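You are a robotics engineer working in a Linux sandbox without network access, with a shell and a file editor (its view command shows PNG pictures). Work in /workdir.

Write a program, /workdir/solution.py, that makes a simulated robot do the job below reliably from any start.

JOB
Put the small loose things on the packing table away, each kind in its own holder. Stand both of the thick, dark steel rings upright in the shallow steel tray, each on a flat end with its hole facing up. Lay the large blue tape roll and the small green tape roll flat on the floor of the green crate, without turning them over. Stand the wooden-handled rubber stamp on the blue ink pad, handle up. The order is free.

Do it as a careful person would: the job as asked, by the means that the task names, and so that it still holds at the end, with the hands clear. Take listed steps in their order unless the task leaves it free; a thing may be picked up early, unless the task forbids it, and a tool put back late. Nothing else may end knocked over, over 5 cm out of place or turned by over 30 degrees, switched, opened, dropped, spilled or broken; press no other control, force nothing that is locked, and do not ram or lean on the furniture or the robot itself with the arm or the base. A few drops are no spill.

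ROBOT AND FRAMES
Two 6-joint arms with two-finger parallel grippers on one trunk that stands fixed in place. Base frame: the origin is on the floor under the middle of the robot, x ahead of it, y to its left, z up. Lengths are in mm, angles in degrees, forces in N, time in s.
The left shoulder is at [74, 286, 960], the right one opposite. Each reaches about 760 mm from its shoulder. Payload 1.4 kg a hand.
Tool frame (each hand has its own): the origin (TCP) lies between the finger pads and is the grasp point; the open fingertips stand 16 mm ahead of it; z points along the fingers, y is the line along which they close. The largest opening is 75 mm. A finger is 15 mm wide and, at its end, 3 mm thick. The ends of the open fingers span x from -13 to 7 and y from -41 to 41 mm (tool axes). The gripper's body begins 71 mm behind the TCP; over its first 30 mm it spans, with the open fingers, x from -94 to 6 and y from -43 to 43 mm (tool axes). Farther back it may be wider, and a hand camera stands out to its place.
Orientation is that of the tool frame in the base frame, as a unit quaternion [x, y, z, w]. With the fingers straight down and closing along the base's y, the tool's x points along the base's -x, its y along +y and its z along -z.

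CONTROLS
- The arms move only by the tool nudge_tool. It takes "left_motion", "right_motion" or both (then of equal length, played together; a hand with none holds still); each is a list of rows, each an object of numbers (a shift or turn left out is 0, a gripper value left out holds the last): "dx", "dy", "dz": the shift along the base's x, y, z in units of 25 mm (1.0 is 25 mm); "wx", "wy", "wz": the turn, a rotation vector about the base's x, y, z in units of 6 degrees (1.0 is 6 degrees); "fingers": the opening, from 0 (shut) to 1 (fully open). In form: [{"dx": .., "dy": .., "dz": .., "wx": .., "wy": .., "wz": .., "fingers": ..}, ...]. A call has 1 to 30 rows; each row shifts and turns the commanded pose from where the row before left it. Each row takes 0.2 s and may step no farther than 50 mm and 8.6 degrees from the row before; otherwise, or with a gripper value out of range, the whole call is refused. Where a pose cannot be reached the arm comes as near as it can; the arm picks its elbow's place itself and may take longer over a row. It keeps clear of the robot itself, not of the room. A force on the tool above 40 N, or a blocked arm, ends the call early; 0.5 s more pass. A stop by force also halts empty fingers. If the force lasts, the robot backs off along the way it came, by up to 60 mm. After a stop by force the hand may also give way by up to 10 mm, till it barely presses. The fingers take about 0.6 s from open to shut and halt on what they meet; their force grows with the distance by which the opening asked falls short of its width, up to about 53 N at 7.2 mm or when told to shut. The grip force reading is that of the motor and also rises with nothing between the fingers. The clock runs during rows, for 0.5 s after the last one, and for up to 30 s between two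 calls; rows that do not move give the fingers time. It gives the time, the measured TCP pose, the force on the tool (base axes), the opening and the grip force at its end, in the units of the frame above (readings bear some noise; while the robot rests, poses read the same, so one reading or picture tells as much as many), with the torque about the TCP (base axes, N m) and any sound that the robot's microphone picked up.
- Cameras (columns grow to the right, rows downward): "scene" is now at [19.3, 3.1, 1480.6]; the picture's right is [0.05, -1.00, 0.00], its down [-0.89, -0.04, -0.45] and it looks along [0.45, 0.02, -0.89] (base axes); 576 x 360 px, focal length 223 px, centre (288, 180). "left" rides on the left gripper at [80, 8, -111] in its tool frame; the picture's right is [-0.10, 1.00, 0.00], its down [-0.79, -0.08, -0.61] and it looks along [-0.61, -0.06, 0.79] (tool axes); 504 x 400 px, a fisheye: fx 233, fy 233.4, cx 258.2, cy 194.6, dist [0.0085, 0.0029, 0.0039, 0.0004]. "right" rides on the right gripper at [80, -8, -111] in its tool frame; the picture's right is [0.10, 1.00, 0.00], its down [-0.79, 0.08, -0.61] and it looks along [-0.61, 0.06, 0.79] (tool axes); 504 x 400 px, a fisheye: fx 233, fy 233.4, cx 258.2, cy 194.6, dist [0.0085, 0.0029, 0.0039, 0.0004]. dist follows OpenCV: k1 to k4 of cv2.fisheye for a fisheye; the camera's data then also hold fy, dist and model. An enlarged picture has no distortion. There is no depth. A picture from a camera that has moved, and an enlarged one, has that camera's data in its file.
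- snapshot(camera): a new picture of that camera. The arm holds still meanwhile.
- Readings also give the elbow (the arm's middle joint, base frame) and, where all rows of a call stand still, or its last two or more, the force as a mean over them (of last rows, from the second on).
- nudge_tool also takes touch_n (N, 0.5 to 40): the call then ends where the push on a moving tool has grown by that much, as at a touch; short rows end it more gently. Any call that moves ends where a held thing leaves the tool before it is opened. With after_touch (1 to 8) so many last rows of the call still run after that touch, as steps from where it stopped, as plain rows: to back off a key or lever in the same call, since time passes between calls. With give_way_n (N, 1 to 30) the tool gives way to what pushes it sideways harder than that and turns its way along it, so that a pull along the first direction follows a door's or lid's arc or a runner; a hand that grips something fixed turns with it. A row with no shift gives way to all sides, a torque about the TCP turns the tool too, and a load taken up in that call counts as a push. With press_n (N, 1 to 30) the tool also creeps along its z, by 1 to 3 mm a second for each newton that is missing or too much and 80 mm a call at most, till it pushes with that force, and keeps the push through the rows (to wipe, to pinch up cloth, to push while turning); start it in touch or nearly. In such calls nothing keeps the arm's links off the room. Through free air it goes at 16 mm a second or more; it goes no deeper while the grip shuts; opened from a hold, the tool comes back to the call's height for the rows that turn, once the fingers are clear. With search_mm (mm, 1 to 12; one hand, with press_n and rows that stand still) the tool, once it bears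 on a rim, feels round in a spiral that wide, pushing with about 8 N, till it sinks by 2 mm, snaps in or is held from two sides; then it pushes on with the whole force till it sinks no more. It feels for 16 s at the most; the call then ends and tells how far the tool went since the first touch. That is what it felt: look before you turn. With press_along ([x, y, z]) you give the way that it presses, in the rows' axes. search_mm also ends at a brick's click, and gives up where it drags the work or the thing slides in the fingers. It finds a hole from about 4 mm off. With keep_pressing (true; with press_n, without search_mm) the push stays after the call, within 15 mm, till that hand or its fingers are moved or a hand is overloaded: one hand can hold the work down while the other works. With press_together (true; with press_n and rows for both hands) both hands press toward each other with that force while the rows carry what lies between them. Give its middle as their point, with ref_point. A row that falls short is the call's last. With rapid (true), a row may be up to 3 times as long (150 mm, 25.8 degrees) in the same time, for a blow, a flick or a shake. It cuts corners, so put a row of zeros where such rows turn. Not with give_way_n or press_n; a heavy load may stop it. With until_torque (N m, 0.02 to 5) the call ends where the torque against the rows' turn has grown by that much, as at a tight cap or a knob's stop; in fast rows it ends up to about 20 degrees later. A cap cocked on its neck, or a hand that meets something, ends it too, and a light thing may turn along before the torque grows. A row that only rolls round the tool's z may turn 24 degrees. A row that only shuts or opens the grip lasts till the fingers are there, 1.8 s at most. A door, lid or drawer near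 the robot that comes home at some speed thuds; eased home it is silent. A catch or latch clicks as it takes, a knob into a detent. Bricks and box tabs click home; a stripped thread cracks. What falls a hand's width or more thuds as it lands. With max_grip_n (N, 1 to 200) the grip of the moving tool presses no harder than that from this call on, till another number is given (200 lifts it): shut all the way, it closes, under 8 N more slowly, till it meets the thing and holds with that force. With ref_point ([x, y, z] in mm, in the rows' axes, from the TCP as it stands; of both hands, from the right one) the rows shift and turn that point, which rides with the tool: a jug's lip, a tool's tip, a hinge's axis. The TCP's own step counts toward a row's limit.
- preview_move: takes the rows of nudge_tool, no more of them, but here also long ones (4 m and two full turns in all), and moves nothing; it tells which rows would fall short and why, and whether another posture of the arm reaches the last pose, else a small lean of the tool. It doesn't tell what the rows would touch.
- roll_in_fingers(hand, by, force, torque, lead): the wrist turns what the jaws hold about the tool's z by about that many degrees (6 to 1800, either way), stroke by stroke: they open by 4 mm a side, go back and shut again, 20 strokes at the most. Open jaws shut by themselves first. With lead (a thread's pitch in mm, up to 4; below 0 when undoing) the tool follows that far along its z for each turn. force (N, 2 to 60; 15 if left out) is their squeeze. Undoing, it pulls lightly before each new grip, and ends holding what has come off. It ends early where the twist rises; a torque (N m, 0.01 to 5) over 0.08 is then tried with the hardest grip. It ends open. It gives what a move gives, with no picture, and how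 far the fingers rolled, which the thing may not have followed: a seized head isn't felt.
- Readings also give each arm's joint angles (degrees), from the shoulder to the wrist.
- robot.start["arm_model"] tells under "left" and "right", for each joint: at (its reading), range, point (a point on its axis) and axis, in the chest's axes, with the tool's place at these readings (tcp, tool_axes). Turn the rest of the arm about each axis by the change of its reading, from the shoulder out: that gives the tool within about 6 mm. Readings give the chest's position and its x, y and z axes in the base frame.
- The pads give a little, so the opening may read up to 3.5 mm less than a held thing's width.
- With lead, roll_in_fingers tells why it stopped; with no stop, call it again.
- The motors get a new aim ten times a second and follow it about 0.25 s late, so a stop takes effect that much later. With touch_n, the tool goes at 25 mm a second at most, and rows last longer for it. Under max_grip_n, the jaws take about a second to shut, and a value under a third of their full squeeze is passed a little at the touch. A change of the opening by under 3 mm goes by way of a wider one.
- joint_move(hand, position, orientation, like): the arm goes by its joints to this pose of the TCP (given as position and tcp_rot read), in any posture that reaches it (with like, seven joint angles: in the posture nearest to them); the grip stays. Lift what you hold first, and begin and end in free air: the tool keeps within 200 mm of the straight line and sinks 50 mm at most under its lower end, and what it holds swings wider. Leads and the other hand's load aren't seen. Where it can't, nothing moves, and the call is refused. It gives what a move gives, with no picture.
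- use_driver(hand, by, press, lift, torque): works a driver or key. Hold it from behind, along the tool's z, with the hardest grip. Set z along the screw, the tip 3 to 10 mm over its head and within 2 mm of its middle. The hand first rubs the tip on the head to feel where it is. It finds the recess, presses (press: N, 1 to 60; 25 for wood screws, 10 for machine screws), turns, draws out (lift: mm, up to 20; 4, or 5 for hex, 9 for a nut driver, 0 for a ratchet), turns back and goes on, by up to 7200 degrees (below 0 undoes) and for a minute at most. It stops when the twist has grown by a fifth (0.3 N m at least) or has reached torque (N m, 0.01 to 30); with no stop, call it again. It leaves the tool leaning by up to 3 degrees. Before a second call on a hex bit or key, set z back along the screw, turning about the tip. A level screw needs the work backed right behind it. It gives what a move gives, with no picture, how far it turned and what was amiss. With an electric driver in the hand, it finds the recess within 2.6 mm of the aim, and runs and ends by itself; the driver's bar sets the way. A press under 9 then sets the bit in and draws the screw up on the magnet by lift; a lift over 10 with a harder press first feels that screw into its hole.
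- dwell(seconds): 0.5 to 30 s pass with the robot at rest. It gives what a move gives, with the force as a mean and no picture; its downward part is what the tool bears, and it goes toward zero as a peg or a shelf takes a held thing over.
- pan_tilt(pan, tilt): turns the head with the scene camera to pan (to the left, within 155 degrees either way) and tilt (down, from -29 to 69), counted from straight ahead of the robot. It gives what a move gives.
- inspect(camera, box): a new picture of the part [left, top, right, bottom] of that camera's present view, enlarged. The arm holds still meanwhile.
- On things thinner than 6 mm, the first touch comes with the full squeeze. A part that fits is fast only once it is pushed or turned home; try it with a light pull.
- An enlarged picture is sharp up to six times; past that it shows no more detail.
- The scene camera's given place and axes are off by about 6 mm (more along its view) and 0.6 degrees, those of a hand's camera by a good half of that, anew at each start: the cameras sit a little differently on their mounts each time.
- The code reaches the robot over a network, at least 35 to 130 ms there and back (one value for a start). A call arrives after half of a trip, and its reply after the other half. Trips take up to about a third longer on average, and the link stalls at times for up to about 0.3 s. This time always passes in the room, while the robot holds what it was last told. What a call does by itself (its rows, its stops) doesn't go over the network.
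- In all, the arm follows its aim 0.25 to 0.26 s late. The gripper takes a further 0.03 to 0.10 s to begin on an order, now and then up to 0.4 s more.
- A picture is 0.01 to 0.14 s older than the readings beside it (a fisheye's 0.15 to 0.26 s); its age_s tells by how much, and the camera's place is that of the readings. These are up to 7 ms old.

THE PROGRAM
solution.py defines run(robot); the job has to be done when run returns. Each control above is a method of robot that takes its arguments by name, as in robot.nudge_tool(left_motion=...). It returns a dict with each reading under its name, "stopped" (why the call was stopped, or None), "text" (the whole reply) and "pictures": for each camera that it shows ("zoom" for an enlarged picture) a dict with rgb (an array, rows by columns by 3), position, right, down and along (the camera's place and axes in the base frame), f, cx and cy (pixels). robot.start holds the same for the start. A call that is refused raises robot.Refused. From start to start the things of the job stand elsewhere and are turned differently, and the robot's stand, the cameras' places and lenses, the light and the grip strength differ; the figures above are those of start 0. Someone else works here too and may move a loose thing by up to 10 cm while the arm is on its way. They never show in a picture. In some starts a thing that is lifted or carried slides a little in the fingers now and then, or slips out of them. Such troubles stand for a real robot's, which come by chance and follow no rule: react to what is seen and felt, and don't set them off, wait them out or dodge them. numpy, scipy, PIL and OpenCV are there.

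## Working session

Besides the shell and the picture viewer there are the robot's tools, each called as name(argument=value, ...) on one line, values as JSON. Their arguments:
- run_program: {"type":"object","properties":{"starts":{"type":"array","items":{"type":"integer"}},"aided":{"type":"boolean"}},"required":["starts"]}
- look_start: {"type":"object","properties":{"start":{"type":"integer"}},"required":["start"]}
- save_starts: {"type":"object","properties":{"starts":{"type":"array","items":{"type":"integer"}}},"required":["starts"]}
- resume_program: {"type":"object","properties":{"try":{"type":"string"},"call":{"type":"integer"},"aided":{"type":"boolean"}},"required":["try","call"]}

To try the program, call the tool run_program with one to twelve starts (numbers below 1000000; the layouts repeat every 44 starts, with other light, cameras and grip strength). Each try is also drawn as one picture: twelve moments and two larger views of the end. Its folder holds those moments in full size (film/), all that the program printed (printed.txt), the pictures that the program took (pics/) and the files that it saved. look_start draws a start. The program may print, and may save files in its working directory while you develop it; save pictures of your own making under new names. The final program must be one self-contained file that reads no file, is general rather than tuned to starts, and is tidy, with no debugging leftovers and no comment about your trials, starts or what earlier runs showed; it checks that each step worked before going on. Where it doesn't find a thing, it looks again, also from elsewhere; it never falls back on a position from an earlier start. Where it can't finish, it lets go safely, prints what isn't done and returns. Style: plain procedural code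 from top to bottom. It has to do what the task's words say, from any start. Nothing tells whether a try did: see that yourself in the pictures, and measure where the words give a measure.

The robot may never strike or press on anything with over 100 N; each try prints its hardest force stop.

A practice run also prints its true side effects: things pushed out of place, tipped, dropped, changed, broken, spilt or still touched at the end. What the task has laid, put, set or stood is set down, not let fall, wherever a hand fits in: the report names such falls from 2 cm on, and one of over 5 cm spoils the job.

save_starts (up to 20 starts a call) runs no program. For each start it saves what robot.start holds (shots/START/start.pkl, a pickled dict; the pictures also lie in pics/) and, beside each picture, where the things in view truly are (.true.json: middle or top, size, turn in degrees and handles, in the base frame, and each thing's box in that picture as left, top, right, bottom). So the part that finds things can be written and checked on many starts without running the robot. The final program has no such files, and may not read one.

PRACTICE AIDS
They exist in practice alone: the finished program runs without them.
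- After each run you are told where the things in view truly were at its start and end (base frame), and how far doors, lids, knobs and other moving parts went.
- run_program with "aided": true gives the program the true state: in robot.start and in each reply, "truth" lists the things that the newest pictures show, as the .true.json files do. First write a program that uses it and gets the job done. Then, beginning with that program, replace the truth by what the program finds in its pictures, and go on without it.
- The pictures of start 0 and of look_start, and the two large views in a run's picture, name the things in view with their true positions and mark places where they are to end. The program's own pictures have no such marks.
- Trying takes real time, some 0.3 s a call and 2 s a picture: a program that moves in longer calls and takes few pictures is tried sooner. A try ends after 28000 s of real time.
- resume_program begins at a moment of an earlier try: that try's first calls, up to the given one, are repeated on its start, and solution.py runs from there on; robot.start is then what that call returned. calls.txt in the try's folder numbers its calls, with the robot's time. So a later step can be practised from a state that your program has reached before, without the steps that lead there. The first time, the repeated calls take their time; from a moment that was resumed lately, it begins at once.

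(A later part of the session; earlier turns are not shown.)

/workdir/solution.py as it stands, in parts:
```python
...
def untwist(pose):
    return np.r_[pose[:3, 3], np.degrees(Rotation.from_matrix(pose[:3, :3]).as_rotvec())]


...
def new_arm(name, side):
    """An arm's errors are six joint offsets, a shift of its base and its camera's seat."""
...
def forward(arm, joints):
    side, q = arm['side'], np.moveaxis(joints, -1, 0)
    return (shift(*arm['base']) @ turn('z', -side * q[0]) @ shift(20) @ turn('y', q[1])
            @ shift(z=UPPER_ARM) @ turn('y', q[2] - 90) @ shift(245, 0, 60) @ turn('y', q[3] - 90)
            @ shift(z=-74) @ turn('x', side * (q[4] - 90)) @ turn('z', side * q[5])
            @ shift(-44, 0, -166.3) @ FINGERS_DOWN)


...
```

```bash
cd /workdir && cat runs/014_start19/trace.txt | cut -c1-220; ls runs/014_start19; cat show.py
```

```text
4.9 seat right [-2.9  0.8 -2.  -0.  -0.1 -0.1] 1.0
14.7 seat left [ 0.1 -1.1 -0.7  0.  -0.   0. ] 1.0
20.7 survey 0 cr[637.9 -62.1]1.0/1.0 pa[629.2 254.3]1.0/1.0 tr[ 673.  -322.1]0.9/0.8 bl[372.9 -63.6]1.0/1.0 gr[391.1  93.2]1.0/1.0 st[447.5 217.6]1.0/0.8 bu[ 447.  -435.1]1.0/1.0 bu[ 462.5 -185.1]1.0/1.0
20.7 CARRY stamp pad 1.37
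20.7 GRASP stamp left [446.2 217.5 808.1] (array([ 15.3,  21.4, 126. ,  -0.4, 102.4,  18.3]), np.float64(228.2226294332741), np.float64(29.01823091252551))
37.4 look 1 left [446.9 207.7 899.1] corr [-1.5 -9.1 -5.6 -0.1 -1.9  2. ] cr0.8/1.0 pa0.9/1.0 gr0.5/1.0 st1.0/1.0
40.3 look 2 left [446.1 215.3 851.3] corr [ 0.3 -0.7 -0.4  0.   0.   0.2] cr0.6/1.0 pa0.8/1.0 gr0.6/1.0 st1.0/1.0
45.0 down [ 0.8  0.1 -0.6 -0.   0.   0.1] [-1.   0.6  2.5]
45.0 look 3 left [443.8 218.7 808.3] corr [ 0.   0.6 -0.1 -0.1  0.2  0. ] cr0.5/0.8 pa0.1/0.3 gr0.6/1.0 st1.0/0.9
45.0 error [-0.5  0.6  0.2]
46.9 width 30.0
49.3 place [  0. -36.  14.] 0.16 0.0
53.0 look 4 left [657.5 236.5 879.4] corr [ 2.4  0.9  2.4 -0.2  0.  -0.1] cr0.6/0.9 pa0.8/0.8
53.0 hold 30.0 0.75 0.85 [ 0.2 -0.9 -0.3 -0.7  0.4 -0.3] lean 0.4
58.3 look 5 left [661.2 237.  846.3] corr [-0.   0.3  0.5  0.   0.   0. ] cr0.6/0.9 pa0.6/0.7
58.3 hold 30.0 0.75 0.83 [ 0.  -0.1 -0.  -0.1 -0.2  0.4] lean 1.1
61.5 pressed [ 3.2 -0.9  0.9] [0.7 0.1 2.7] (array([ 3.3, 63.1, 49.2, 34.2, 84.3, -4.7]), np.float64(24.741464943656695), np.float64(35.245194433254305))
65.4 look 6 left [660.4 236.3 881. ] corr [ 1.   0.4  0.9 -0.   0.1 -0.2] cr0.6/1.0 pa0.6/0.7 st1.0/0.9
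65.4 set stamp [-1.1 -3.5  0. ] 1.0 0.88
65.4 CARRY bush tray 4.77
65.4 GRASP bush right [ 442.1 -433.3  770.2] (array([-19.2,  32.6, 115.4,   7. ,  90.4,   0.9]), np.float64(189.9138714821139), np.float64(39.61629789306109))
75.2 look 7 right [ 434.7 -442.7  860.6] corr [  2.3 -13.3  -6.1   0.5  -1.1   1.7] cr0.4/1.0 tr0.6/0.9 bu1.0/1.0
78.1 look 8 right [ 443.4 -435.4  805.6] corr [ 0.5 -0.   0.7  0.2 -0.  -0. ] cr0.4/0.8 tr0.4/0.7 bu1.0/1.0
81.0 down [-0.5 -1.1 -0.3  0.  -0.1  0.1] [-0.2  1.2  2.3]
81.0 look 9 right [ 442.8 -435.1  770.9] corr [-0.  -0.3 -0.2  0.1 -0.1 -0. ] cr0.3/0.9 tr0.3/0.5 bu1.0/1.0
81.0 error [-0.1 -1.2  0.7]
82.8 width 44.1
85.1 place [46.5  0.   3. ] 0.52 3.85
88.7 look 10 right [ 612.9 -306.   826. ] corr [ 5.6  0.5  0.2  0.3  0.6 -0.2] cr0.2/0.9 tr0.6/0.9
88.7 hold 44.1 0.79 1.0 [-0.5  0.5  0.1 -0.1 -0.2  0.2] lean 1.9
94.3 look 11 right [ 622.9 -307.7  799.3] corr [ 1.1  2.  -0.6 -0.1  0.1 -0.1] cr0.3/0.6 tr0.6/0.9
94.3 hold 44.1 0.79 1.0 [ 0.  -0.   0.  -0.  -0.1  0.3] lean 0.0
97.2 pressed [ 2.7 -0.1  3.1] [0.9 1.1 1.4] (array([ 1.2, 69.4, 45.1, 41.8, 97.1, 15.3]), np.float64(19.44015325516432), np.float64(31.101303024002938))
102.0 look 12 right [ 624.9 -308.4  836.2] corr [-0.3 -0.1 -0.1  0.  -0.1 -0. ] cr0.2/1.0 tr0.8/0.8 bu1.0/0.9
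102.0 set bush [ 5.9 -1.1  0. ] 1.0 0.88
102.0 CARRY bush tray 3.7
102.0 GRASP bush right [ 455.8 -187.5  768.1] (array([ 15.6,  31.2, 132.3, -27.9,  85.8,  -4.3]), np.float64(253.0562899059201), np.float64(22.66000471728171))
107.9 look 13 right [ 456.7 -189.5  858.6] corr [-1.4 -0.9 -2.8  0.1 -0.3  0.4] cr0.6/0.8 pa0.6/0.8 tr1.0/0.7 bl0.6/1.0 gr0.7/0.5 bu0.9/1.0 bu1.0/0.9
110.7 look 14 right [ 455.1 -186.7  805. ] corr [ 0.7  1.2 -0.2 -0.2 -0.1  0. ] cr0.3/0.9 pa0.6/0.6 tr0.9/0.7 bl0.6/0.9 gr0.5/0.6 bu0.8/1.0 bu1.0/0.8
113.6 down [ 0.6 -0.8 -0.5 -0.   0.2  0. ] [0.2 1.1 2. ]
113.6 look 15 right [ 454.  -187.5  767.8] corr [ 0.2  0.2  0.2 -0.  -0.  -0.1] cr0.1/0.5 pa0.4/1.0 tr0.6/1.0 bl0.6/0.8 gr0.4/0.0 bu0.8/0.6 bu1.0/0.7
113.6 error [-0.3 -0.6 -0.3]
115.3 width 45.9
117.7 place [-31.   0.   3.] 2.41 0.0
124.1 look 16 right [ 688.7 -328.8  818.6] corr [ 3.2 -1.2  3.   0.1  0.4 -0.1] cr0.5/0.7 tr0.7/0.6 bu0.9/0.6
124.1 hold 45.9 0.8 0.87 [ 0.3 -0.4  0.2 -0.2 -0.6  0.1] lean 2.1
131.1 look 17 right [ 696.2 -331.1  799.8] corr [ 1.3 -0.1  0.   0.   0.1 -0.1] cr0.4/0.7 tr0.7/0.6 bu1.0/0.5
131.1 hold 45.9 0.82 0.89 [-1.   0.3  0.1  0.3  0.1  0.1] lean 0.5
135.2 pressed [ 2.2 -0.1  0.8] [-3.4  0.2  0.6] (array([  0.5,  73.2,  45.4,  18.1, 102.1,  11.9]), np.float64(20.271252339414104), np.float64(31.382543209326343))
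139.7 look 18 right [ 702.3 -329.7  844.2] corr [-0.7  0.8 -1.3 -0.1 -0.1  0.1] cr0.5/0.5 tr0.6/0.5 bu0.4/0.9 bu1.0/0.9
139.7 set bush [4.1 3.5 0. ] 1.0 0.89
139.7 station in place inf
139.7 station [-149.7    9.2] 8.25
139.7 CARRY blue None 8.29
139.7 GRASP blue right [ 396.1 -102.5  771.5] (array([30.8, 68.1, 51.4, 76.1, 89.6, -1.3]), np.float64(28.256539674909448), np.float64(11.935919301755376))
147.5 look 19 right [ 702.  -330.   852.3] corr [-0.3  0.1 -0.2 -0.  -0.1 -0. ] cr0.2/0.5 tr0.6/0.8 bu0.3/0.9 bu1.0/0.9
149.4 look 20 right [ 691.  -333.6  842.5] corr [-0.6 -1.2  1.3  0.2 -0.1  0.1] cr0.5/0.5 tr0.7/0.5 bu0.7/0.9 bu1.0/0.9
155.2 unsettled [ 283.2  145.5 -175.4  -10.7   49.1  -45.3]
160.1 down [-121.1 -337.6  -71.6   10.6  -50.    45.1] [3.  1.4 1.3]
160.1 look 21 right [ 684.  -324.7  809.8] corr [-0.1 -0.3 -0.4 -0.1  0.   0. ] cr0.5/0.7 tr0.7/0.5 bu1.0/0.7 bu0.9/1.0
160.1 error [ 287.9 -222.3   38.3]
163.2 CARRY blue None 8.3
163.2 GRASP blue right [338.5 -28.9 770.5] (array([ 44.2,  38.3, 103.4,  24.1,  90.2,   2. ]), np.float64(151.39641333246692), np.float64(51.58175375706459))
165.9 look 22 right [ 706.4 -340.8  812.5] corr [ 1.4  2.1  0.9 -0.2  0.1 -0.1] cr0.3/0.6 tr0.6/0.5 bu0.7/0.7 bu0.9/1.0
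168.2 look 23 right [ 721.  -341.3  792.4] corr [-1.1 -0.5 -0.7 -0.  -0.2  0.1] cr0.3/0.5 tr0.5/0.3 bu0.8/0.9 bu0.7/1.0
173.8 unsettled [ 312.3  177.8 -339.7  -28.4   31.   -52.3]
176.3 down [ -89.2 -489.7   22.6   28.8  -31.4   51.8] [-3.5  0.8  4.1]
176.3 look 24 right [ 726.6 -341.3  771.6] corr [ 0.2  0.   0.  -0.  -0.   0.1] tr0.2/0.8 bu0.8/0.8 bu0.5/0.5
176.3 error [ 388.1 -312.4    1.1]
181.9 unsettled [ 314.3  179.8 -343.1  -29.    32.1  -51.4]
183.3 width 42.0
186.2 CARRY blue None 8.3
186.2 GRASP blue right [338.5 -28.9 770.5] (array([ 44.1,  38.2, 103.3,  24.4,  90.2,   1.8]), np.float64(151.01031716322473), np.float64(51.66684178773963))
189.2 look 25 right [ 741.  -347.6  770.4] corr [ 1.1  0.   0.   0.   0.1 -0. ] bu0.4/0.6
190.2 look 26 right [ 733.6 -347.8  750.6] corr [-0. -0. -0.  0.  0.  0.] bu0.1/0.2
195.8 unsettled [ 269.6  177.9 -404.2  -31.3   36.7  -51.2]
197.6 down [-101.8 -512.9   31.2   32.   -38.7   50.9] [-1.7  1.2 14.9]
197.6 look 27 right [ 752.6 -349.7  766.7] corr [ 0. -0. -0. -0. -0. -0.] 
197.6 error [ 414.1 -320.8   -3.8]
199.6 STOP stopped in row 4 (right hand): the arm was blocked (hand on something outside); the commanded pose is now the measured one 48.0 [ 758.2 -348.5  774.7]
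209.5 survey 28 cr[645.3 -63.2]1.0/1.0 pa[630.7 253.9]0.8/1.0 tr[ 669.2 -322.9]0.9/0.8 bl[372.1 -62. ]1.0/1.0 gr[389.5  93.6]1.0/1.0 st[665.2 235.5]1.0/0.8 bu[ 711.1 -332.9]1.0/0.9 bu[ 649.4 -313.6]1.0/0.9
209.5 CARRY blue None 8.3
209.5 GRASP blue right [338.5 -28.9 770.5] (array([ 44. ,  38.2, 103.3,  24.4,  90.2,   1.8]), np.float64(150.814904845664), np.float64(51.72982885639415))
216.7 look 29 right [333.8 -20.  859.3] corr [-4.7 -1.  -0.9 -0.1 -0.2 -0.1] cr0.5/1.0 bl1.0/1.0 gr0.5/0.9
219.6 look 30 right [335.3 -23.5 803.8] corr [ 0.7  0.4  0.7 -0.1  0.2 -0.1] cr0.3/1.0 bl0.9/1.0 gr0.4/0.8
225.2 down [-0.1  2.3 -1.5 -0.2 -0.1 -0.4] [-0.3 -0.6  0.3]
225.2 look 31 right [338.3 -27.3 772.5] corr [-0.4 -0.3 -0.4 -0.1  0.   0. ] cr0.3/1.0 bl0.8/1.0
225.2 error [-0.5  1.8  2.1]
226.9 width 18.9
229.5 place [ 420. -330.  750.] 0.03 8.25
233.3 look 32 right [ 417.2 -286.1  831.5] corr [-1.4 -1.9 -0.   0.1 -0.1  0.3] cr0.6/1.0 pa0.4/0.9
233.3 hold 18.9 0.72 1.0 [ 1.3  2.7  0.7 -0.4  0.4  0.9] lean 0.5
236.9 look 33 right [ 417.1 -283.   799. ] corr [-0.1 -0.3 -0.9 -0.  -0.   0. ] cr0.5/1.0 pa0.4/0.3
236.9 hold 18.9 0.73 1.0 [ 0.  -0.   0.  -0.1 -0.   0.6] lean 0.1
241.2 pressed [-0.3  0.6  0.3] [-0.5  0.3  5.4] (array([  4. ,  32.1, 114.6,  19.4,  90.3,   1.7]), np.float64(186.2282383281049), np.float64(40.410538341565456))
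245.7 look 34 right [ 409.  -284.3  834.5] corr [ 0.4 -0.1  0.5  0.  -0.   0.2] cr0.5/1.0 pa0.5/0.9 tr0.1/0.2 bl0.9/1.0
245.7 set blue [-0.   0.3  0. ] 0.9 1.0
245.7 CARRY green None 6.95
245.7 GRASP green left [386.5  96.5 770.5] (array([ 29.7,  35.5, 108.2,  22.4,  88.7,   2.9]), np.float64(165.79358330143242), np.float64(46.83975921732717))
257.7 look 35 left [390.2  94.2 858.8] corr [-3.  -0.3 -1.4 -0.1 -0.6  0.1] cr0.2/1.0 pa0.7/0.9 bl1.0/1.0 gr1.0/1.0 st1.0/0.7
260.8 look 36 left [388.1  94.6 796. ] corr [ 0.8 -1.   0.3 -0.   0.1  0.1] pa0.5/1.0 bl0.7/0.9 gr1.0/1.0 st1.0/0.7
263.3 down [-1.2 -1.  -0.1  0.2 -0.1  0.1] [-0.5 -1.6  2.6]
263.3 look 37 left [388.   94.5 771. ] corr [-0.1 -0.1 -0.   0.  -0.   0. ] pa0.5/0.9 bl0.7/0.7 gr1.0/1.0 st1.0/0.6
263.3 error [ 0.8 -1.3  0.5]
264.7 width 60.9
267.1 place [450. 210. 750.] 0.07 6.84
269.7 look 38 left [446.6 211.  832.6] corr [-0.4 -0.8 -1.   0.2 -0.1 -0.1] cr0.5/1.0 pa0.4/1.0 tr0.1/0.2 bl0.1/1.0 st0.1/0.2
269.7 hold 60.9 0.81 0.88 [-0.1  0.1  0.3  0.3  0.1 -0.2] lean 0.5
272.0 look 39 left [448.2 210.  796.9] corr [ 0.9  0.4  0.2 -0.1  0.2 -0. ] cr0.4/1.0 pa0.2/0.8 tr0.1/0.5
272.0 hold 60.9 0.81 0.93 [ 0.2 -0.1 -0.2 -0.2 -0.1 -0.4] lean 0.3
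274.7 pressed [ 0.9 -0.5 -0.4] [-0.9 -0.3  4.7] (array([ 10.6,  38. , 104.1,  24.2,  88.4,   3.2]), np.float64(151.25350618356003), np.float64(50.85198405417451))
279.0 look 40 left [447.8 209.9 835.1] corr [ 0.1  0.1  0.5  0.1  0.1 -0.1] cr0.4/1.0 pa0.4/1.0 tr0.1/0.2 bl0.1/1.0 gr1.0/1.0 st0.2/0.5
279.0 set green [ 1.3 -1.3  0. ] 1.0 1.0
279.0 SLIDE [640.2 -63. ] 89.31 [494.3 -53.4] 4.83 [-25.1  94.  120.8]
279.0 GRASP crate right [545.9 -87.  870.8] (array([ 17.2,  59. ,  44.8,  63.5,  51.8, -69.3]), np.float64(18.60363840342717), np.float64(24.465066150388694))
292.4 look 41 right [539.5 -83.7 956.9] corr [ 1.8 -0.5  0.4  0.   0.1  0. ] cr0.7/1.0 gr1.0/0.3 st0.2/0.2
294.7 look 42 right [543.9 -85.3 914.6] corr [-0.   0.1 -0.1 -0.  -0.   0. ] cr0.7/0.8 gr1.0/0.3
300.3 unsettled [-1.5 -1.7 -1.9 -0.1 -0.1  0. ]
302.6 down [ 0.1 -0.6  1.2  0.5 -0.1 -0.4] [3.9 0.8 1.2]
302.6 look 43 right [545.7 -85.8 869.8] corr [ 0.  0.  0. -0.  0.  0.] 
302.6 error [ 0.6  0.7 -1. ]
304.1 width 17.7
308.7 slid 17.7 [-1.5 -7.2  2.   1.  -0.1 -0.2] [4.9 0.6 1.1]
314.0 look 44 right [410.1 -72.  950.9] corr [-0.6 -0.   0.4 -0.  -0.  -0.1] cr0.7/0.9 st0.2/0.5
314.0 crate [ 1.6 -9.   0.   0.   0.  -0.6]
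314.0 station in place 3.32
314.0 station [0. 0.] 3.32
314.0 CARRY blue crate 6.68
314.0 GRASP blue right [ 412.2 -375.9  771.1] (array([-9.6, 53.4, 78.5, 59.1, 90.3, -3.2]), np.float64(79.67978620610336), np.float64(28.934896277936858))
321.0 look 45 right [ 417.1 -375.   855.7] corr [-2.1  2.1 -0.5 -0.1 -0.3 -0.1] cr0.5/1.0 bl0.9/1.0
323.8 look 46 right [ 413.1 -375.3  800.8] corr [ 0.1 -0.2  0.6  0.  -0.   0. ] cr0.2/0.9 bl0.8/1.0
329.4 down [-2.  -0.7 -0.5 -0.3 -0.2 -0.1] [-1.1  0.3  1.1]
329.4 look 47 right [ 414.1 -376.3  770.9] corr [-0.4  0.   0.3 -0.  -0.1  0.2] cr0.3/1.0 bl0.8/1.0
329.4 error [ 1.9 -0.4 -0.3]
330.9 width 20.7
333.3 place [50.2  0.   9. ] 2.56 3.34
339.1 look 48 right [459.9 -36.5 929.6] corr [-1.2 -2.1 -0.1  0.3 -0.1  0.2] cr0.6/1.0 pa0.8/0.9 gr0.4/0.8 st1.0/0.8
339.1 hold 20.1 0.61 1.0 [ 5.9  2.   0.1 -2.   4.  -0.2] lean 7.1
347.2 look 49 right [467.9 -33.  807.7] corr [ 0.  0.  0.  0. -0. -0.] cr0.3/1.0
347.2 hold 19.8 0.61 0.93 [ 0.1  0.3 -0.2  0.2 -0.2 -0.3] lean 4.5
351.7 pressed [3.1 0.7 2.9] [ 0.4 -0.7  3.2] (array([26.7, 67.1, 48.8, 66.9, 80.1, 76.7]), np.float64(23.630194012344134), np.float64(21.137571067345476))
356.2 look 50 right [463.2 -27.  844.5] corr [ 1.7 -0.1  1.6  0.2  0.1 -0.1] cr0.6/1.0 pa0.1/0.5 bl0.8/0.9 st0.2/0.8
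356.2 set blue [0. 2. 0.] 0.81 0.92
356.2 CARRY green crate 7.09
356.2 GRASP green left [445.3 211.4 768.8] (array([ 11.1,  28. , 133.9, -20.4,  89.5,   2.6]), np.float64(257.11544581357936), np.float64(21.121278494231063))
368.5 look 51 left [447.3 213.4 855.5] corr [ 0.1  1.1 -0.5 -0.2 -0.   0.1] cr0.6/1.0 pa0.7/0.9 gr1.0/1.0 st0.5/0.6
371.6 look 52 left [445.5 212.2 795.8] corr [-0.1  0.  -0.6 -0.1 -0.   0.1] cr0.4/1.0 pa0.4/0.9 gr1.0/1.0 st0.4/0.5
374.1 down [ 0.1  0.4 -0.1  0.  -0.1 -0.1] [-0.5  0.2  1.7]
374.1 look 53 left [444.2 212.6 768.7] corr [ 0.7  0.4 -0.4 -0.1  0.1  0.1] cr0.3/1.0 pa0.3/0.8 gr0.9/0.9 st0.3/0.6
374.1 error [-0.1  0.5 -0.1]
375.6 width 60.9
377.9 place [-69.   0.   9.] 6.64 0.0
383.1 look 54 left [ 503.8 -119.9  925.7] corr [ 2.4  3.7  2.3 -0.2  0.2 -0. ] cr0.4/1.0
383.1 hold 60.9 0.82 0.8 [ 0.1 -0.5 -3.  -0.4  0.6  0.1] lean 5.0
388.9 unsettled [ 6.  -4.7  1.7  0.8  0.8 -0.5]
393.4 look 55 left [ 507.7 -126.6  829.4] corr [ 0.  0.  0. -0. -0.  0.] bl0.3/1.0
393.4 hold 60.9 0.82 0.98 [-0.2 -0.   0.4 -0.5 -0.6  0.2] lean 3.2
401.0 pressed [ 3.2 -3.1  1.6] [0.1 0.3 0.7] (array([ 37. ,  69.9,  45.9,  34.4,  61.3, -35. ]), np.float64(20.49772985703811), np.float64(31.899530150158533))
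405.3 look 56 left [ 500.4 -121.3  838.5] corr [ 1.7 -0.3  0.8  0.1  0.2 -0.1] bl0.3/1.0 gr1.0/1.0
405.3 set green [5.2 0.9 0. ] 1.0 0.97
405.3 SLIDE [502.9 -58.1] 87.54 [637.9 -62.1] 4.15 [-25.1  94.  120.8]
405.3 GRASP crate right [407.9 -79.1 870.8] (array([ 24. ,  24.6, 103.6,  32.7,  54.4, -59.1]), np.float64(149.8841495322232), np.float64(51.43592348858215))
421.7 look 57 right [406.1 -77.4 958.6] corr [ 0.3 -0.6 -2.3  0.4  0.1 -0.1] cr0.7/0.9 bl1.0/0.9 st0.2/0.4
424.4 look 58 right [406.6 -77.3 913.4] corr [-0.6  0.7  0.2 -0.1 -0.   0. ] cr0.7/0.8 bl1.0/0.9 gr0.2/1.0
428.6 down [-0.1 -0.2  0.3  0.   0.1  0. ] [-0.6  0.1  1.4]
428.6 look 59 right [409.  -77.7 871.5] corr [-0.6 -0.4 -0.7  0.1 -0.  -0.1] bl1.0/0.9
428.6 error [0.7 0.3 0.8]
430.3 width 17.7
434.9 slid 17.7 [-0.7  5.8 -0.3 -0.2  0.  -0.4] [-9.2 -0.6 -0.2]
440.0 look 60 right [535.2 -86.  949.5] corr [ 2.1 -0.5  0.4 -0.   0.1  0.2] cr0.7/0.9 bl1.0/0.9 st0.2/0.0
440.0 crate [1.5 6.2 0.  0.  0.  0.4]
447.2 survey 61 cr[631.7 -60.5]1.0/1.0 pa[632.9 255.2]0.8/1.0 tr[ 669.1 -322.9]0.9/0.5 bl[634.7  -9. ]0.5/1.0 gr[ 635.3 -136. ]0.5/1.0 st[664.7 237.9]1.0/0.8 bu[ 711.1 -332.9]0.9/1.0 bu[ 649.4 -313.6]1.0/0.9
calls.txt
film
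film.png
log.pkl
moves.pkl
pics
printed.txt
solution.py
trace.txt
import sys
exec(open('/workdir/solution.py').read());exec(open('/workdir/dv.py').read())
def view_of(l):
    v=make_view(l['picture'],l.get('pose',np.eye(4)));v['rgb']=l['picture']['rgb']
    if 'blind' in l: v['blind']=l['blind']
    return v
if __name__=='__main__':
    ims=[]
    s=float(sys.argv[1])
    for a in sys.argv[2:]:
        run,ix=a.split(':');L=pickle.load(open(glob.glob(f'/workdir/runs/{run}/log.pkl')[0],'rb'))
        for i in eval('['+ix+']'):
            l=L[i];v=view_of(l);im=draw(v,l.get('after',l['things']),s)
            cv2.putText(im,f'{run}:{i}',(3,14),0,.5,(255,255,255));ims.append(im[:int(360*s)])
    sheet(ims,3 if s<1.3 else 2)
```

```bash
cd /workdir && cat runs/014_start20/trace.txt | cut -c1-220 | head -40; cat t7.py; cat stats.py
```

```text
5.3 seat right [-0.  -1.6 -1.6  0.   0.1  0.1] 1.0
15.3 seat left [ 1.1 -0.3  0.7 -0.   0.   0. ] 1.0
21.3 survey 0 cr[ 732.7 -137.3]1.0/1.0 pa[767.  228.7]1.0/0.9 tr[ 724.9 -379. ]0.9/0.7 bl[496.2  23.1]1.0/1.0 gr[384.4  15.5]1.0/1.0 st[485.2 261.3]1.0/0.8 bu[ 512. -346.]1.0/1.0 bu[ 381.  -201.9]1.0/0.9
32.1 survey 1 cr[ 732.7 -137.3]1.0/1.0 pa[767.  228.7]1.0/0.9 tr[ 724.9 -379. ]0.9/0.7 bl[496.2  23.1]1.0/1.0 gr[384.4  15.5]1.0/1.0 st[485.2 261.3]1.0/0.8 bu[ 512. -346.]1.0/1.0 bu[ 381.  -201.9]1.0/0.9
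33.5 survey 2 cr[ 732.7 -137.3]1.0/1.0 pa[767.  228.7]1.0/0.9 tr[ 724.9 -379. ]0.9/0.7 bl[496.2  23.1]1.0/1.0 gr[384.4  15.5]1.0/1.0 st[485.2 261.3]1.0/0.8 bu[ 512. -346.]1.0/1.0 bu[ 381.  -201.9]1.0/0.9
35.0 survey 3 cr[ 732.7 -137.3]1.0/1.0 pa[767.  228.7]1.0/0.9 tr[ 724.9 -379. ]0.9/0.7 bl[496.2  23.1]1.0/1.0 gr[384.4  15.5]1.0/1.0 st[485.2 261.3]1.0/0.8 bu[ 512. -346.]1.0/1.0 bu[ 381.  -201.9]1.0/0.9
36.5 survey 4 cr[ 732.7 -137.3]1.0/1.0 pa[767.  228.7]1.0/0.9 tr[ 724.9 -379. ]0.9/0.7 bl[496.2  23.1]1.0/1.0 gr[384.4  15.5]1.0/1.0 st[485.2 261.3]1.0/0.8 bu[ 512. -346.]1.0/1.0 bu[ 381.  -201.9]1.0/0.9
38.0 survey 5 cr[ 732.7 -137.3]1.0/1.0 pa[767.  228.7]1.0/0.9 tr[ 724.9 -379. ]0.9/0.7 bl[496.2  23.1]1.0/1.0 gr[384.4  15.5]1.0/1.0 st[485.2 261.3]1.0/0.8 bu[ 512. -346.]1.0/1.0 bu[ 381.  -201.9]1.0/0.9
39.4 survey 6 cr[ 732.7 -137.3]1.0/1.0 pa[767.  228.7]1.0/0.9 tr[ 724.9 -379. ]0.9/0.7 bl[496.2  23.1]1.0/1.0 gr[384.4  15.5]1.0/1.0 st[485.2 261.3]1.0/0.8 bu[ 512. -346.]1.0/1.0 bu[ 381.  -201.9]1.0/0.9
39.4 CARRY bush tray 8.72
39.4 GRASP bush right [ 505.1 -344.8  768.1] (array([ -4.7,  34.1, 125.7, -24.7,  93.7,   3.7]), np.float64(227.1827006767661), np.float64(29.296840194009633))
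44.1 look 7 right [ 510.6 -349.3  862.1] corr [-7.  -5.1 -1.9 -0.4 -0.5 -2.6] cr0.7/0.9 tr1.0/0.6 bu1.0/1.0
47.3 look 8 right [ 503.7 -343.3  804.6] corr [ 0.6 -0.5  0.3 -0.1 -0.1 -0. ] cr0.5/0.9 tr0.6/0.6 bu1.0/1.0
50.0 down [-0.5  0.4  0.2 -0.1 -0.2  0.2] [ 0.  -0.1  2.3]
50.0 look 9 right [ 505.  -344.   768.1] corr [ 0.5 -0.4 -0.1 -0.1  0.1 -0.1] cr0.4/0.8 tr0.3/0.1 bu1.0/0.8
50.0 error [ 1.1  0.5 -0.1]
51.5 width 47.4
53.9 place [31.  13.5  3. ] 0.56 6.6
57.9 look 10 right [ 694.1 -348.4  817.4] corr [ 3.   2.1  2.6  0.2  0.4 -0.2] cr0.4/0.9 tr0.9/0.7
57.9 hold 47.4 0.82 0.78 [-0.2 -0.1  0.  -0.4 -0.5  0. ] lean 1.7
63.9 unsettled [-4.5 -0.8 -2.1  0.5 -0.7 -0.1]
66.3 look 11 right [ 702.  -350.7  804.9] corr [ 0.5 -0.8 -0.4  0.1  0.1 -0. ] cr0.3/0.9 tr0.9/0.7
66.3 hold 47.4 0.82 0.74 [ 0.1  0.1 -0.1  0.  -0.   0.2] lean 1.2
73.1 pressed [2.4 0.2 1.1] [-8.1  0.2  1. ] (array([-5.6, 69.5, 53.3, 12.6, 82.8, -4.4]), np.float64(30.20936093452667), np.float64(39.317341996382716))
77.2 look 12 right [ 707.1 -349.8  838.3] corr [-0.1 -0.1  0.3 -0.   0.   0. ] cr0.5/0.6 tr0.9/0.6 bu1.0/0.9
77.2 set bush [ 4.5 -1.   0. ] 1.0 0.93
77.2 CARRY bush tray 8.13
77.2 GRASP bush right [ 377.4 -208.   768.1] (array([  4.7,  22.9, 143.7, -16.3,  54.6, -42.5]), np.float64(297.2344891546287), np.float64(11.30761804732714))
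83.8 look 13 right [ 383.6 -208.   856.3] corr [-4.7 -3.4  0.9  0.2 -0.6  0. ] cr0.8/0.8 pa0.6/1.0 tr0.3/0.7 bl1.0/1.0 gr1.0/0.6 st0.5/0.1 bu1.0/1.0
86.5 look 14 right [ 377.2 -209.3  804.9] corr [ 0.4 -0.3 -1.   0.  -0.1  0.1] cr0.7/0.9 pa0.5/1.0 tr0.3/0.7 bl1.0/0.6 gr0.3/0.1 st0.5/0.0 bu1.0/1.0
90.6 down [-0.2 -0.9 -0.3  0.   0.   0. ] [-0.1  0.   2. ]
90.6 look 15 right [ 376.6 -207.   768.5] corr [-0.   1.  -0.1 -0.1  0.   0.1] cr0.7/0.7 tr0.3/0.4 bl0.7/0.5 st0.5/0.0 bu1.0/0.7
90.6 error [ 0.7 -0.   0.4]
92.2 width 47.1
94.5 place [-46.5  13.5   3. ] 5.41 0.0
99.9 look 16 right [ 695.  -423.3  817.6] corr [ 2.3  2.7  0.5 -0.1  0.3 -0.2] cr0.5/0.8 tr0.9/0.7 bu0.9/1.0
99.9 hold 47.1 0.79 0.8 [ 0.1 -1.3  0.4  0.9 -0.2  0.1] lean 2.4
105.9 unsettled [-1.7 -0.7 -1.3  0.  -0.1  0. ]
108.3 look 17 right [ 705.1 -425.4  799. ] corr [ 0.4 -0.3 -0.2  0.1  0.1  0. ] cr0.3/0.8 tr0.8/0.6 bu0.9/1.0
108.3 hold 47.1 0.79 0.91 [-0.1  0.4  0.  -0.1 -0.1 -0.1] lean 0.7
import sys
exec(open('solution.py').read());exec(open('dv.py').read())
def log(cell,*w): print('    ',*w)
def layout(s):
    tr=[]
    for c in ['scene','left','right']: tr+=json.load(open(f'/workdir/shots/{s}/pics/000_{c}.true.json'))['things']
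    for f in glob.glob(f'/workdir/runs/0[01][17]_start{s+44}/log.pkl'):
        for l in pickle.load(open(f,'rb')):
            t=l['truth']
            if t: tr+=t['things'] if isinstance(t,dict) else t
    return truth_things(tr)
def mk(s):
    cell=dict(arms=[new_arm('left',1),new_arm('right',-1)],things=layout(s),station=None,tries={'stamp':6,'bush':10,'blue':10,'green':8,'crate':4})
    corners=[apply(t['pose'],slab(*SHAPES[t['kind']][:3],0)) for t in cell['things']]
    cell['table']=cv2.convexHull(np.vstack(corners)[:,:2].astype(np.float32));cell['home']=of_kind(cell,'crate')[0]['pose'];return cell
OUT=[]
def log(cell,*w):
    if w[0] in('station in place',): OUT.append(f'[{w[1]:.0f}]')
def tl(g): return np.degrees(np.arccos(-g[2,2]))*np.sign(g[2,0] or 1)
def pick_up(cell,arm,thing,grip): arm['held'],arm['hold']=thing,np.linalg.inv(grip);cell['c']=pose_costs(arm,(thing['pose']@grip)[None],OPENINGS[thing['kind']][0],others_than(cell,thing))[0]
def set_down(cell,arm,goal):
    p=choose_place(cell,arm,goal);t=arm['held'];t['pose']=goal_poses(p);arm['held']=None;g=np.linalg.inv(arm['hold'])
    H=t['pose']@g;c=clearance(hand_balls(arm,OPENINGS[t['kind']][2]),H[None],others_than(cell,t))[0]
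    OUT.append(f"{t['kind'][:2]}{'' if goal['holder'] else '>T'}:{arm['name'][0]}{tl(g):.0f} p{cell['c']:.0f} g{c:.0f} r{solve(arm,H)[1]:.0f}")
def slide_crate(cell,crate,end):
    inside=contents(cell,crate);cost,arm,grip=choose_crate_grip(cell,crate_way(crate['pose'],end),others_than(cell,crate,*inside))
    OUT.append(f"SL{distance(crate['pose'],end):.0f}:{arm['name'][0]}{tl(grip):.0f} c{cost:.0f}")
    for t in inside: t['pose']=end@between(crate['pose'],t['pose'])
    crate['pose']=end
if __name__=='__main__':
  for s in eval(sys.argv[1]):
    cell=mk(s);OUT.clear();t0=time.process_time()
    try:
        while next_step(cell): pass
    except Setback as e: OUT.append('FAIL '+str(e))
    print(s,' | '.join(OUT),f'{time.process_time()-t0:.0f}s',flush=True)
import glob,sys,re,numpy as np,collections
np.set_printoptions(precision=1,suppress=True,linewidth=200)
num=lambda s:[float(x) for x in re.findall(r'-?\d+\.?\d*(?:e-?\d+)?',s.replace('float64',''))]
S=collections.defaultdict(list)
for f in sorted(sum([glob.glob(f'/workdir/runs/{a}*/trace.txt') for a in sys.argv[1:]],[])):
    k=None
    for l in open(f):
        w=l.split()
        if len(w)<2: continue
        if w[1]=='GRASP': k=w[2]
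        if w[1] in('error','width','pressed','set','crate','hold'):
            S[w[1],k].append((num(l)[1:][:{'error':3,'width':1,'pressed':3,'set':5,'crate':6,'hold':10}[w[1]]],f.split('/')[-2],w[0]))
for key in sorted(S,key=str):
    A=np.array([a[0] for a in S[key]]);print(*key,len(A),'mean',A.mean(0),'sd',A.std(0),'max',abs(A-A.mean(0)).max(0))
```

```bash
cd /workdir && grep -n "" runs/014_start19/calls.txt | sed -n 55,90p | cut -c1-330; cat runs/014_start19/printed.txt | head -20; python3 - <<'E'
import pickle,numpy as np
np.set_printoptions(precision=1,suppress=True,linewidth=200)
for m in pickle.load(open('runs/014_start19/moves.pkl','rb')):
    if 130<m['t']<165: print(m['t'],m['arm'],'start',m['start'],'goal',m['goal'],'aim',m['aim'],'got',m['got'],'sag',m['sag'])
E
```

```text
55:55 110.7 s snapshot
56:56 113.6 s nudge_tool
57:57 113.7 s snapshot
58:58 115.3 s nudge_tool
59:59 117.7 s nudge_tool
60:60 124.1 s nudge_tool
61:61 124.1 s snapshot
62:62 126.0 s nudge_tool
63:63 127.3 s nudge_tool
64:64 128.7 s nudge_tool
65:65 131.1 s nudge_tool
66:66 131.1 s snapshot
67:67 132.6 s nudge_tool
68:68 135.2 s nudge_tool
69:69 136.9 s nudge_tool
70:70 139.7 s nudge_tool
71:71 139.8 s snapshot
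72:72 146.7 s nudge_tool
73:73 147.5 s nudge_tool
74:74 147.5 s snapshot
75:75 149.4 s nudge_tool
76:76 149.4 s snapshot
77:77 150.9 s nudge_tool
78:78 152.4 s nudge_tool
79:79 153.8 s nudge_tool
80:80 155.2 s nudge_tool
81:81 160.1 s nudge_tool
82:82 160.2 s snapshot
83:83 161.3 s nudge_tool
84:84 163.2 s nudge_tool
85:85 164.9 s nudge_tool
86:86 165.9 s nudge_tool
87:87 165.9 s snapshot
88:88 168.2 s nudge_tool
89:89 168.2 s snapshot
90:90 169.7 s nudge_tool
Setback: the fingers did not get round the blue tape roll
Setback: the fingers did not close on the blue tape roll
Setback: stopped in row 4 (right hand): the arm was blocked (hand on something outside); the commanded pose is now the measured one
Still out: [] 8
131.1 right start [  0.6  68.   42.5  26.7 101.9  11.7] goal [  0.6  70.1  45.9  20.7 102.   11.7] aim [  0.6  69.2  45.5  18.4 102.2  11.6] got [  0.6  69.5  46.2  20.9 101.8  11.8] sag [-0.   1.5  0.7  2.  -0.3  0. ]
132.6 right start [  0.6  69.5  46.2  20.9 101.8  11.8] goal [  0.5  70.8  44.4  21.5 102.1  11.9] aim [  0.5  70.2  43.1  19.8 102.7  12. ] got [  0.6  70.4  44.9  21.5 102.2  11.9] sag [-0.   1.2  0.9  2.  -0.3  0. ]
135.2 right start [  0.6  70.4  44.9  21.5 102.2  11.9] goal [  0.5  73.8  45.5  17.5 102.1  11.9] aim [  0.6  73.4  44.7  15.  102.3  11.8] got [  0.5  73.3  45.4  17.4 101.9  11.9] sag [-0.   1.   1.1  2.1 -0.2  0. ]
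139.7 right start [  0.6  73.2  45.4  17.4 101.8  11.8] goal [  0.6  68.   39.6  28.4 101.8  11.8] aim [  0.6  67.5  39.3  28.8 101.8  11.8] got [  0.5  77.2  19.7  42.  101.2  11.7] sag [0. 0. 0. 0. 0. 0.]
147.5 right start [  0.5  76.7  19.2  42.7 101.2  11.7] goal [30.8 58.3 49.6 84.6 89.6 -1.3] aim [30.8 56.4 50.4 82.5 89.7 -1.3] got [  0.5  76.1  20.3  42.2 101.3  11.7] sag [ 0.   2.5 -1.2  2.5  0.   0. ]
149.4 right start [  0.5  76.1  20.3  42.2 101.3  11.7] goal [30.8 65.5 49.1 81.  89.6 -1.3] aim [31.2 63.6 50.7 81.8 89.1 -1.6] got [  0.7  76.8  19.5  45.6 102.4  10.1] sag [-0.4  2.5 -1.2 -1.2  0.5  0.3]
150.9 right start [  0.7  76.8  19.5  45.6 102.4  10.1] goal [30.9 65.4 49.2 81.2 89.4 -1.2] aim [31.6 62.3 50.8 82.8 88.5 -1.8] got [  0.7  75.7  22.7  45.1 102.3  10.1] sag [-0.4  2.5 -1.2 -1.2  0.5  0.3]
152.4 right start [  0.7  75.7  22.7  45.1 102.3  10.1] goal [30.9 65.4 49.2 81.2 89.4 -1.2] aim [32.3 62.3 50.8 82.8 86.5 -4. ] got [ 0.7 75.1 21.9 47.4 99.4  9.7] sag [-1.2  2.5 -1.2 -1.2  2.5  2.5]
153.8 right start [ 0.7 75.1 21.9 47.4 99.4  9.7] goal [30.9 65.4 49.2 81.2 89.4 -1.2] aim [32.3 62.3 50.8 82.8 86.5 -4. ] got [ 0.7 75.1 21.9 47.4 99.4  9.7] sag [-1.2  2.5 -1.2 -1.2  2.5  2.5]
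155.2 right start [ 0.7 75.1 21.9 47.4 99.4  9.7] goal [30.9 65.4 49.2 81.2 89.4 -1.2] aim [32.3 62.3 50.8 82.8 86.5 -4. ] got [ 0.7 75.1 21.9 47.4 99.4  9.7] sag [-1.2  2.5 -1.2 -1.2  2.5  2.5]
160.1 right start [ 0.7 75.1 21.9 47.4 99.4  9.7] goal [30.9 68.  51.4 76.3 89.4 -1.2] aim [32.1 66.1 53.  77.1 86.9 -3.7] got [ 0.7 73.9 31.9 37.7 99.1  9.6] sag [-1.2  2.5 -1.2 -1.2  2.5  2.5]
163.2 right start [ 0.7 73.9 31.9 37.7 99.1  9.6] goal [ 0.7 70.1 31.1 40.8 99.2  9.6] aim [ 1.9 68.1 32.  42.4 96.7  7.1] got [-0.5 81.6 17.4 42.3 99.8 11.6] sag [-1.2  2.5 -1.2 -1.2  2.5  2.5]
```

```bash
cd /workdir && cat > tmp/x.py <<'E'
import pickle,sys,glob
exec(open('/workdir/solution.py').read())
arms={'left':new_arm('left',1),'right':new_arm('right',-1)}
for m in pickle.load(open(f'runs/{sys.argv[1]}/moves.pkl','rb')):
    a=arms[m['arm']]
    A,G=forward(a,m['aim']),forward(a,m['got'])
    if float(sys.argv[2])<m['t']<float(sys.argv[3]): print(m['t'],m['arm'],m['held'],'aim',m['aim'],'got-aim',m['got']-m['aim'],'pose',(G-A)[:3,3],untwist(G@np.linalg.inv(A))[3:], m['force'])
E
python3 tmp/x.py 014_start19 60 150
```

```text
61.5 left stamp aim [ 3.2 63.9 49.8 32.8 84.3 -4.7] got-aim [ 0.2 -0.7 -0.6  0.6  0.  -0. ] pose [ 2.1 -2.   9.5] [-0.  -0.7 -0.2] [0.7 0.1 2.7]
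65.4 left None aim [ 3.4 63.  34.9 48.6 84.3 -4.7] got-aim [ 0.1  0.2  0.3 -0.4  0.  -0. ] pose [ 0.3 -1.1 -3.4] [ 0.   0.1 -0.1] [ 0.3  0.  -0.2]
71.6 left None aim [-69.7  11.7  85.7  73.6  88.5   1.5] got-aim [ 0.4  0.6 -0.3 -0.2 -0.1  0. ] pose [ 3.3  1.2 -2.2] [-0.2 -0.1 -0.4] [1.2 4.  2.2]
75.2 right None aim [-18.8  22.2 109.1  23.8  90.9   1.2] got-aim [ 0.  -0.6 -0.2  0.3 -0.2 -0. ] pose [1.5 0.3 4.9] [-0.  -0.6  0.1] [-0.4  0.5  2.1]
78.1 right None aim [-17.2  30.2 111.   15.2  90.8   0.9] got-aim [-0.2 -0.6 -0.1  0.1 -0.1  0.1] pose [ 1.9 -1.6  4.7] [-0.1 -0.7 -0.2] [-0.2 -0.3  1. ]
81.0 right None aim [-17.3  35.2 112.9   8.6  90.6   0.9] got-aim [-0.1 -0.7 -0.1  0.1  0.   0.1] pose [ 2.3 -1.4  5. ] [-0.2 -0.6 -0.2] [-0.2  1.2  2.3]
85.1 right bush aim [-17.5  27.3 109.1  19.1  90.5   0.8] got-aim [-0.   1.5  1.1  0.4  0.1  0. ] pose [-12.2   3.5 -15.4] [ 0.9  2.9 -0.1] [ 0.5  1.2 -5. ]
88.7 right bush aim [ 1.9 65.4 39.  52.1 97.9 16.3] got-aim [-0.1  0.3  0.8  1.  -0.2  0.1] pose [-8.3 -0.3 -8.1] [ 0.2  2.1 -0.1] [-2.5 -1.2 -2.1]
90.4 right bush aim [ 1.1 66.5 36.1 51.7 96.8 15.1] got-aim [ 0.1  0.2  1.4  0.9 -0.1  0.3] pose [-10.    1.4 -10.9] [ 0.2  2.5 -0.1] [-6.2 -0.7 -2.4]
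92.0 right bush aim [ 1.6 65.3 35.9 52.6 97.7 15.8] got-aim [-0.2  1.3  1.3  0.3 -0.5 -0.1] pose [ -9.4  -0.5 -20.5] [0.4 3.  0.1] [ 2.2  0.  -3.5]
94.3 right bush aim [ 1.4 67.2 42.8 44.7 97.4 15.5] got-aim [-0.1  0.5 -0.4  1.8 -0.2  0.2] pose [-7.3 -0.1 -5. ] [ 0.2  2.  -0.2] [ 0.2 -0.1 -1.3]
97.2 right bush aim [ 1.1 69.4 45.4 39.5 97.3 15.1] got-aim [-0.  -0.7  0.6  1.1 -0.4 -0. ] pose [-4.8  0.6  2.6] [0.3 0.9 0.2] [0.9 1.1 1.4]
102.0 right None aim [ 1.2 67.2 33.6 55.1 96.9 15.1] got-aim [ 0.   0.3  0.9 -0.8  0.   0. ] pose [-0.6 -0.  -6.4] [-0.   0.3  0. ] [-0.3  0.3 -1. ]
107.9 right None aim [ 15.6  15.7 128.1  -8.1  85.8  -4.3] got-aim [-0.2 -0.4 -0.2  0.1 -0.   0.2] pose [ 1.7 -0.6  3.5] [ 0.3 -0.4 -0.3] [ 0.5 -0.5  2.5]
110.7 right None aim [ 15.9  24.9 131.1 -19.8  86.   -4.5] got-aim [-0.1 -0.4 -0.3  0.4  0.1  0.2] pose [ 1.9 -0.5  3.4] [ 0.1 -0.3 -0.3] [-1.2  0.3  1.4]
113.6 right None aim [ 15.9  32.2 132.  -28.   86.1  -4.5] got-aim [-0.2 -0.4 -0.2  0.6 -0.1 -0.1] pose [ 1.2 -0.5  2.7] [ 0.  -0.1 -0. ] [0.2 1.1 2. ]
117.7 right bush aim [ 15.7  21.1 129.9 -15.8  86.   -4.6] got-aim [-0.1  1.8  0.8  1.8 -0.1  0. ] pose [-16.2  -5.  -20.7] [-1.1  4.3 -0. ] [ 0.2  0.5 -5.9]
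124.1 right bush aim [  0.7  67.2  44.2  24.2 101.7  11.3] got-aim [ 0.   0.8 -0.5  3.2 -0.5 -0. ] pose [-11.2   1.6 -13. ] [0.3 3.5 0.4] [ 0.8  0.5 -0.4]
126.0 right bush aim [  0.5  66.1  42.3  24.  102.3  12. ] got-aim [ 0.1  1.9  1.3  2.3 -0.6 -0.3] pose [-17.    2.  -35.5] [0.2 5.5 0.7] [-0.1  0.2 -4.2]
127.3 right bush aim [  0.7  65.9  41.9  24.7 102.4  11.5] got-aim [-0.1  2.1  1.5  1.6 -0.7  0.2] pose [-15.8   1.1 -37.4] [0.6 5.2 0.3] [-1.4  0.3 -5.2]
128.7 right bush aim [  0.7  65.8  41.5  24.7 102.6  11.5] got-aim [-0.1  2.2  1.   2.  -0.7  0.2] pose [-15.    0.8 -36.4] [0.5 5.2 0.3] [-1.1 -0.7 -4. ]
131.1 right bush aim [  0.6  69.2  45.5  18.4 102.2  11.6] got-aim [-0.   0.3  0.7  2.5 -0.4  0.2] pose [-12.5   0.7 -14.5] [0.4 3.5 0.1] [-0.1 -0.1 -1.7]
132.6 right bush aim [  0.5  70.2  43.1  19.8 102.7  12. ] got-aim [ 0.1  0.2  1.8  1.7 -0.5 -0.1] pose [-13.6   2.5 -18.2] [0.3 3.6 0.5] [-9.2  0.3 -2.3]
135.2 right bush aim [  0.6  73.4  44.7  15.  102.3  11.8] got-aim [-0.1 -0.1  0.7  2.4 -0.4  0.1] pose [-11.3   0.4 -10.2] [0.3 3.  0.2] [-3.4  0.2  0.6]
139.7 right None aim [  0.6  67.5  39.3  28.8 101.8  11.8] got-aim [ -0.1   9.7 -19.6  13.2  -0.6  -0.1] pose [ 0.1  0.5 -7.4] [0.3 3.4 0.4] [ 1.3  0.1 -1.4]
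147.5 right None aim [30.8 56.4 50.4 82.5 89.7 -1.3] got-aim [-30.3  19.7 -30.1 -40.3  11.6  13. ] pose [ 300.8 -227.7  -14.5] [  6.6 -53.1 -44.4] [ 2.3  0.6 -1.5]
149.4 right None aim [31.2 63.6 50.7 81.8 89.1 -1.6] got-aim [-30.5  13.2 -31.2 -36.2  13.3  11.7] pose [ 302.6 -226.6   26.1] [  4.5 -57.1 -42.5] [ 0.4 -0.3  0.4]
```

```bash
cd /workdir && cat > solution.py <<'E'
def run(robot):
    print(robot.start['text'])
    print({k: v for k, v in robot.start.items() if k not in ('text', 'pictures', 'arm_model')})
    r = robot.nudge_tool(right_motion=[{'dz': 0.4}] * 4 + [{'dx': -0.8}] * 5)
    print(r['text'])
    r = robot.nudge_tool(right_motion=[{'dx': -0.8}] * 5)
    print(r['text'])
E
```

```text
(no output)
```

resume_program(try="014_start19", call=70)

```text
start 19: the program ran to its end; ended at 142 s after 2 calls; force stops 0; side effects: none; picture: runs/015_start19/film.png
truly, at the start (base frame, mm): steel bush middle [455.0, -425.0, 765.0], turned 54.0 degrees; steel bush middle [467.0, -175.0, 765.0], turned 171.0 degrees; masking tape middle [376.0, -55.0, 762.0], turned 67.0 degrees; insulating tape middle [392.0, 102.0, 759.0], turned -57.0 degrees; rubber stamp middle [447.0, 227.0, 789.0], turned -97.0 degrees; bright green crate middle [641.0, -50.0, 815.0], turned -90.0 degrees; ink pad middle [628.0, 266.0, 758.0], turned 63.0 degrees
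truly, at the end (base frame, mm): steel bush middle [637.0, -297.0, 769.0], turned 52.0 degrees; steel tray top [678.0, -310.0, 753.0], turned 163.0 degrees; steel bush middle [715.0, -320.0, 769.0], turned 133.0 degrees; masking tape middle [376.0, -55.0, 762.0], turned 67.0 degrees; insulating tape middle [392.0, 102.0, 759.0], turned -57.0 degrees; rubber stamp middle [665.0, 248.0, 803.0], turned -116.0 degrees; ink pad top [661.0, 250.0, 764.0], turned 63.0 degrees; steel tray middle [678.0, -310.0, 762.0], turned 163.0 degrees; bright green crate middle [641.0, -50.0, 815.0], turned -90.0 degrees
ean force': [1.08, 1.64, 0.44], 'left_moment': [0.02, -0.07, 0.01], 'left_opening': 60.0, 'left_gripper_force': 0.0, 'left_joint angles': [-69.5, 12.0, 0.0, 85.7, 73.5, 88.4, 1.5], 'left_elbow': [86.0, 369.9, 1218.0], 'right_position': [712.9, -318.1, 840.8], 'right_tcp_rot': [0.125, 0.924, -0.054, 0.358], 'right_contact_force': [2.7, -0.3, -1.8], 'right_mean force': [0.87, 0.42, -1.06], 'right_moment': [0.0, -0.03, -0.01], 'right_opening': 63.9, 'right_gripper_force': 0.0, 'right_joint angles': [0.5, 77.2, 0.0, 19.7, 42.0, 101.2, 11.7], 'right_elbow': [337.0, -297.9, 1018.9], "right joints allow a turn about the tool's z of": [100.0, 0.0], 'chest position': [-0.1, -0.1, 959.8], 'chest axes': [[1.0, 0.0, 0.0], [0.0, 1.0, 0.0], [0.0, 0.0, 1.0]], 'head pan, tilt': [-0.1, 55.1]}
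t: 140.7
left_position: [177.2, 596.8, 1000.9]
left_tcp_rot: [-0.578, 0.812, 0.032, 0.072]
left_contact_force: [1.0, 1.5, 0.8]
left_moment: [0.02, 0.0, -0.01]
left_opening: 60.0
left_gripper_force: 0.0
left_joint angles: [-69.5, 12.0, 0.0, 85.7, 73.5, 88.4, 1.5]
left_elbow: [86.0, 369.9, 1218.0]
right_position: [709.5, -317.8, 842.8]
right_tcp_rot: [0.125, 0.926, -0.055, 0.352]
right_contact_force: [0.7, -0.1, -2.3]
right_moment: [-0.02, -0.05, -0.01]
right_opening: 63.9
right_gripper_force: 0.1
right_joint angles: [0.5, 77.0, 0.0, 19.3, 43.4, 101.2, 11.7]
right_elbow: [337.0, -298.0, 1020.0]
right hand out of reach, approached as far as the arm can: row 2 (row 2: the arm is stretched; short by 11.0 mm and 0.0 degrees)
right joints allow a turn about the tool's z of: [100.0, -10.0]
chest position: [-0.1, -0.1, 959.8]
chest axes: [[1.0, 0.0, 0.0], [0.0, 1.0, 0.0], [0.0, 0.0, 1.0]]
head pan, tilt: [-0.1, 55.1]
t: 142.2
left_position: [177.2, 596.8, 1001.0]
left_tcp_rot: [-0.578, 0.812, 0.032, 0.072]
left_contact_force: [1.3, 2.0, 1.3]
left_moment: [0.0, -0.01, 0.02]
left_opening: 60.0
left_gripper_force: 0.0
left_joint angles: [-69.5, 12.0, 0.0, 85.7, 73.5, 88.4, 1.5]
left_elbow: [86.0, 369.9, 1218.0]
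right_position: [606.4, -318.6, 847.4]
right_tcp_rot: [0.124, 0.927, -0.055, 0.348]
right_contact_force: [3.8, 0.9, -2.2]
right_moment: [-0.02, 0.1, -0.01]
right_opening: 63.9
right_gripper_force: 0.0
right_joint angles: [0.5, 41.2, 0.0, 86.0, 12.7, 101.2, 11.7]
right_elbow: [254.0, -298.0, 1158.0]
right joints allow a turn about the tool's z of: [100.0, -130.0]
chest position: [-0.1, -0.1, 959.8]
chest axes: [[1.0, 0.0, 0.0], [0.0, 1.0, 0.0], [0.0, 0.0, 1.0]]
head pan, tilt: [-0.1, 55.1]
```

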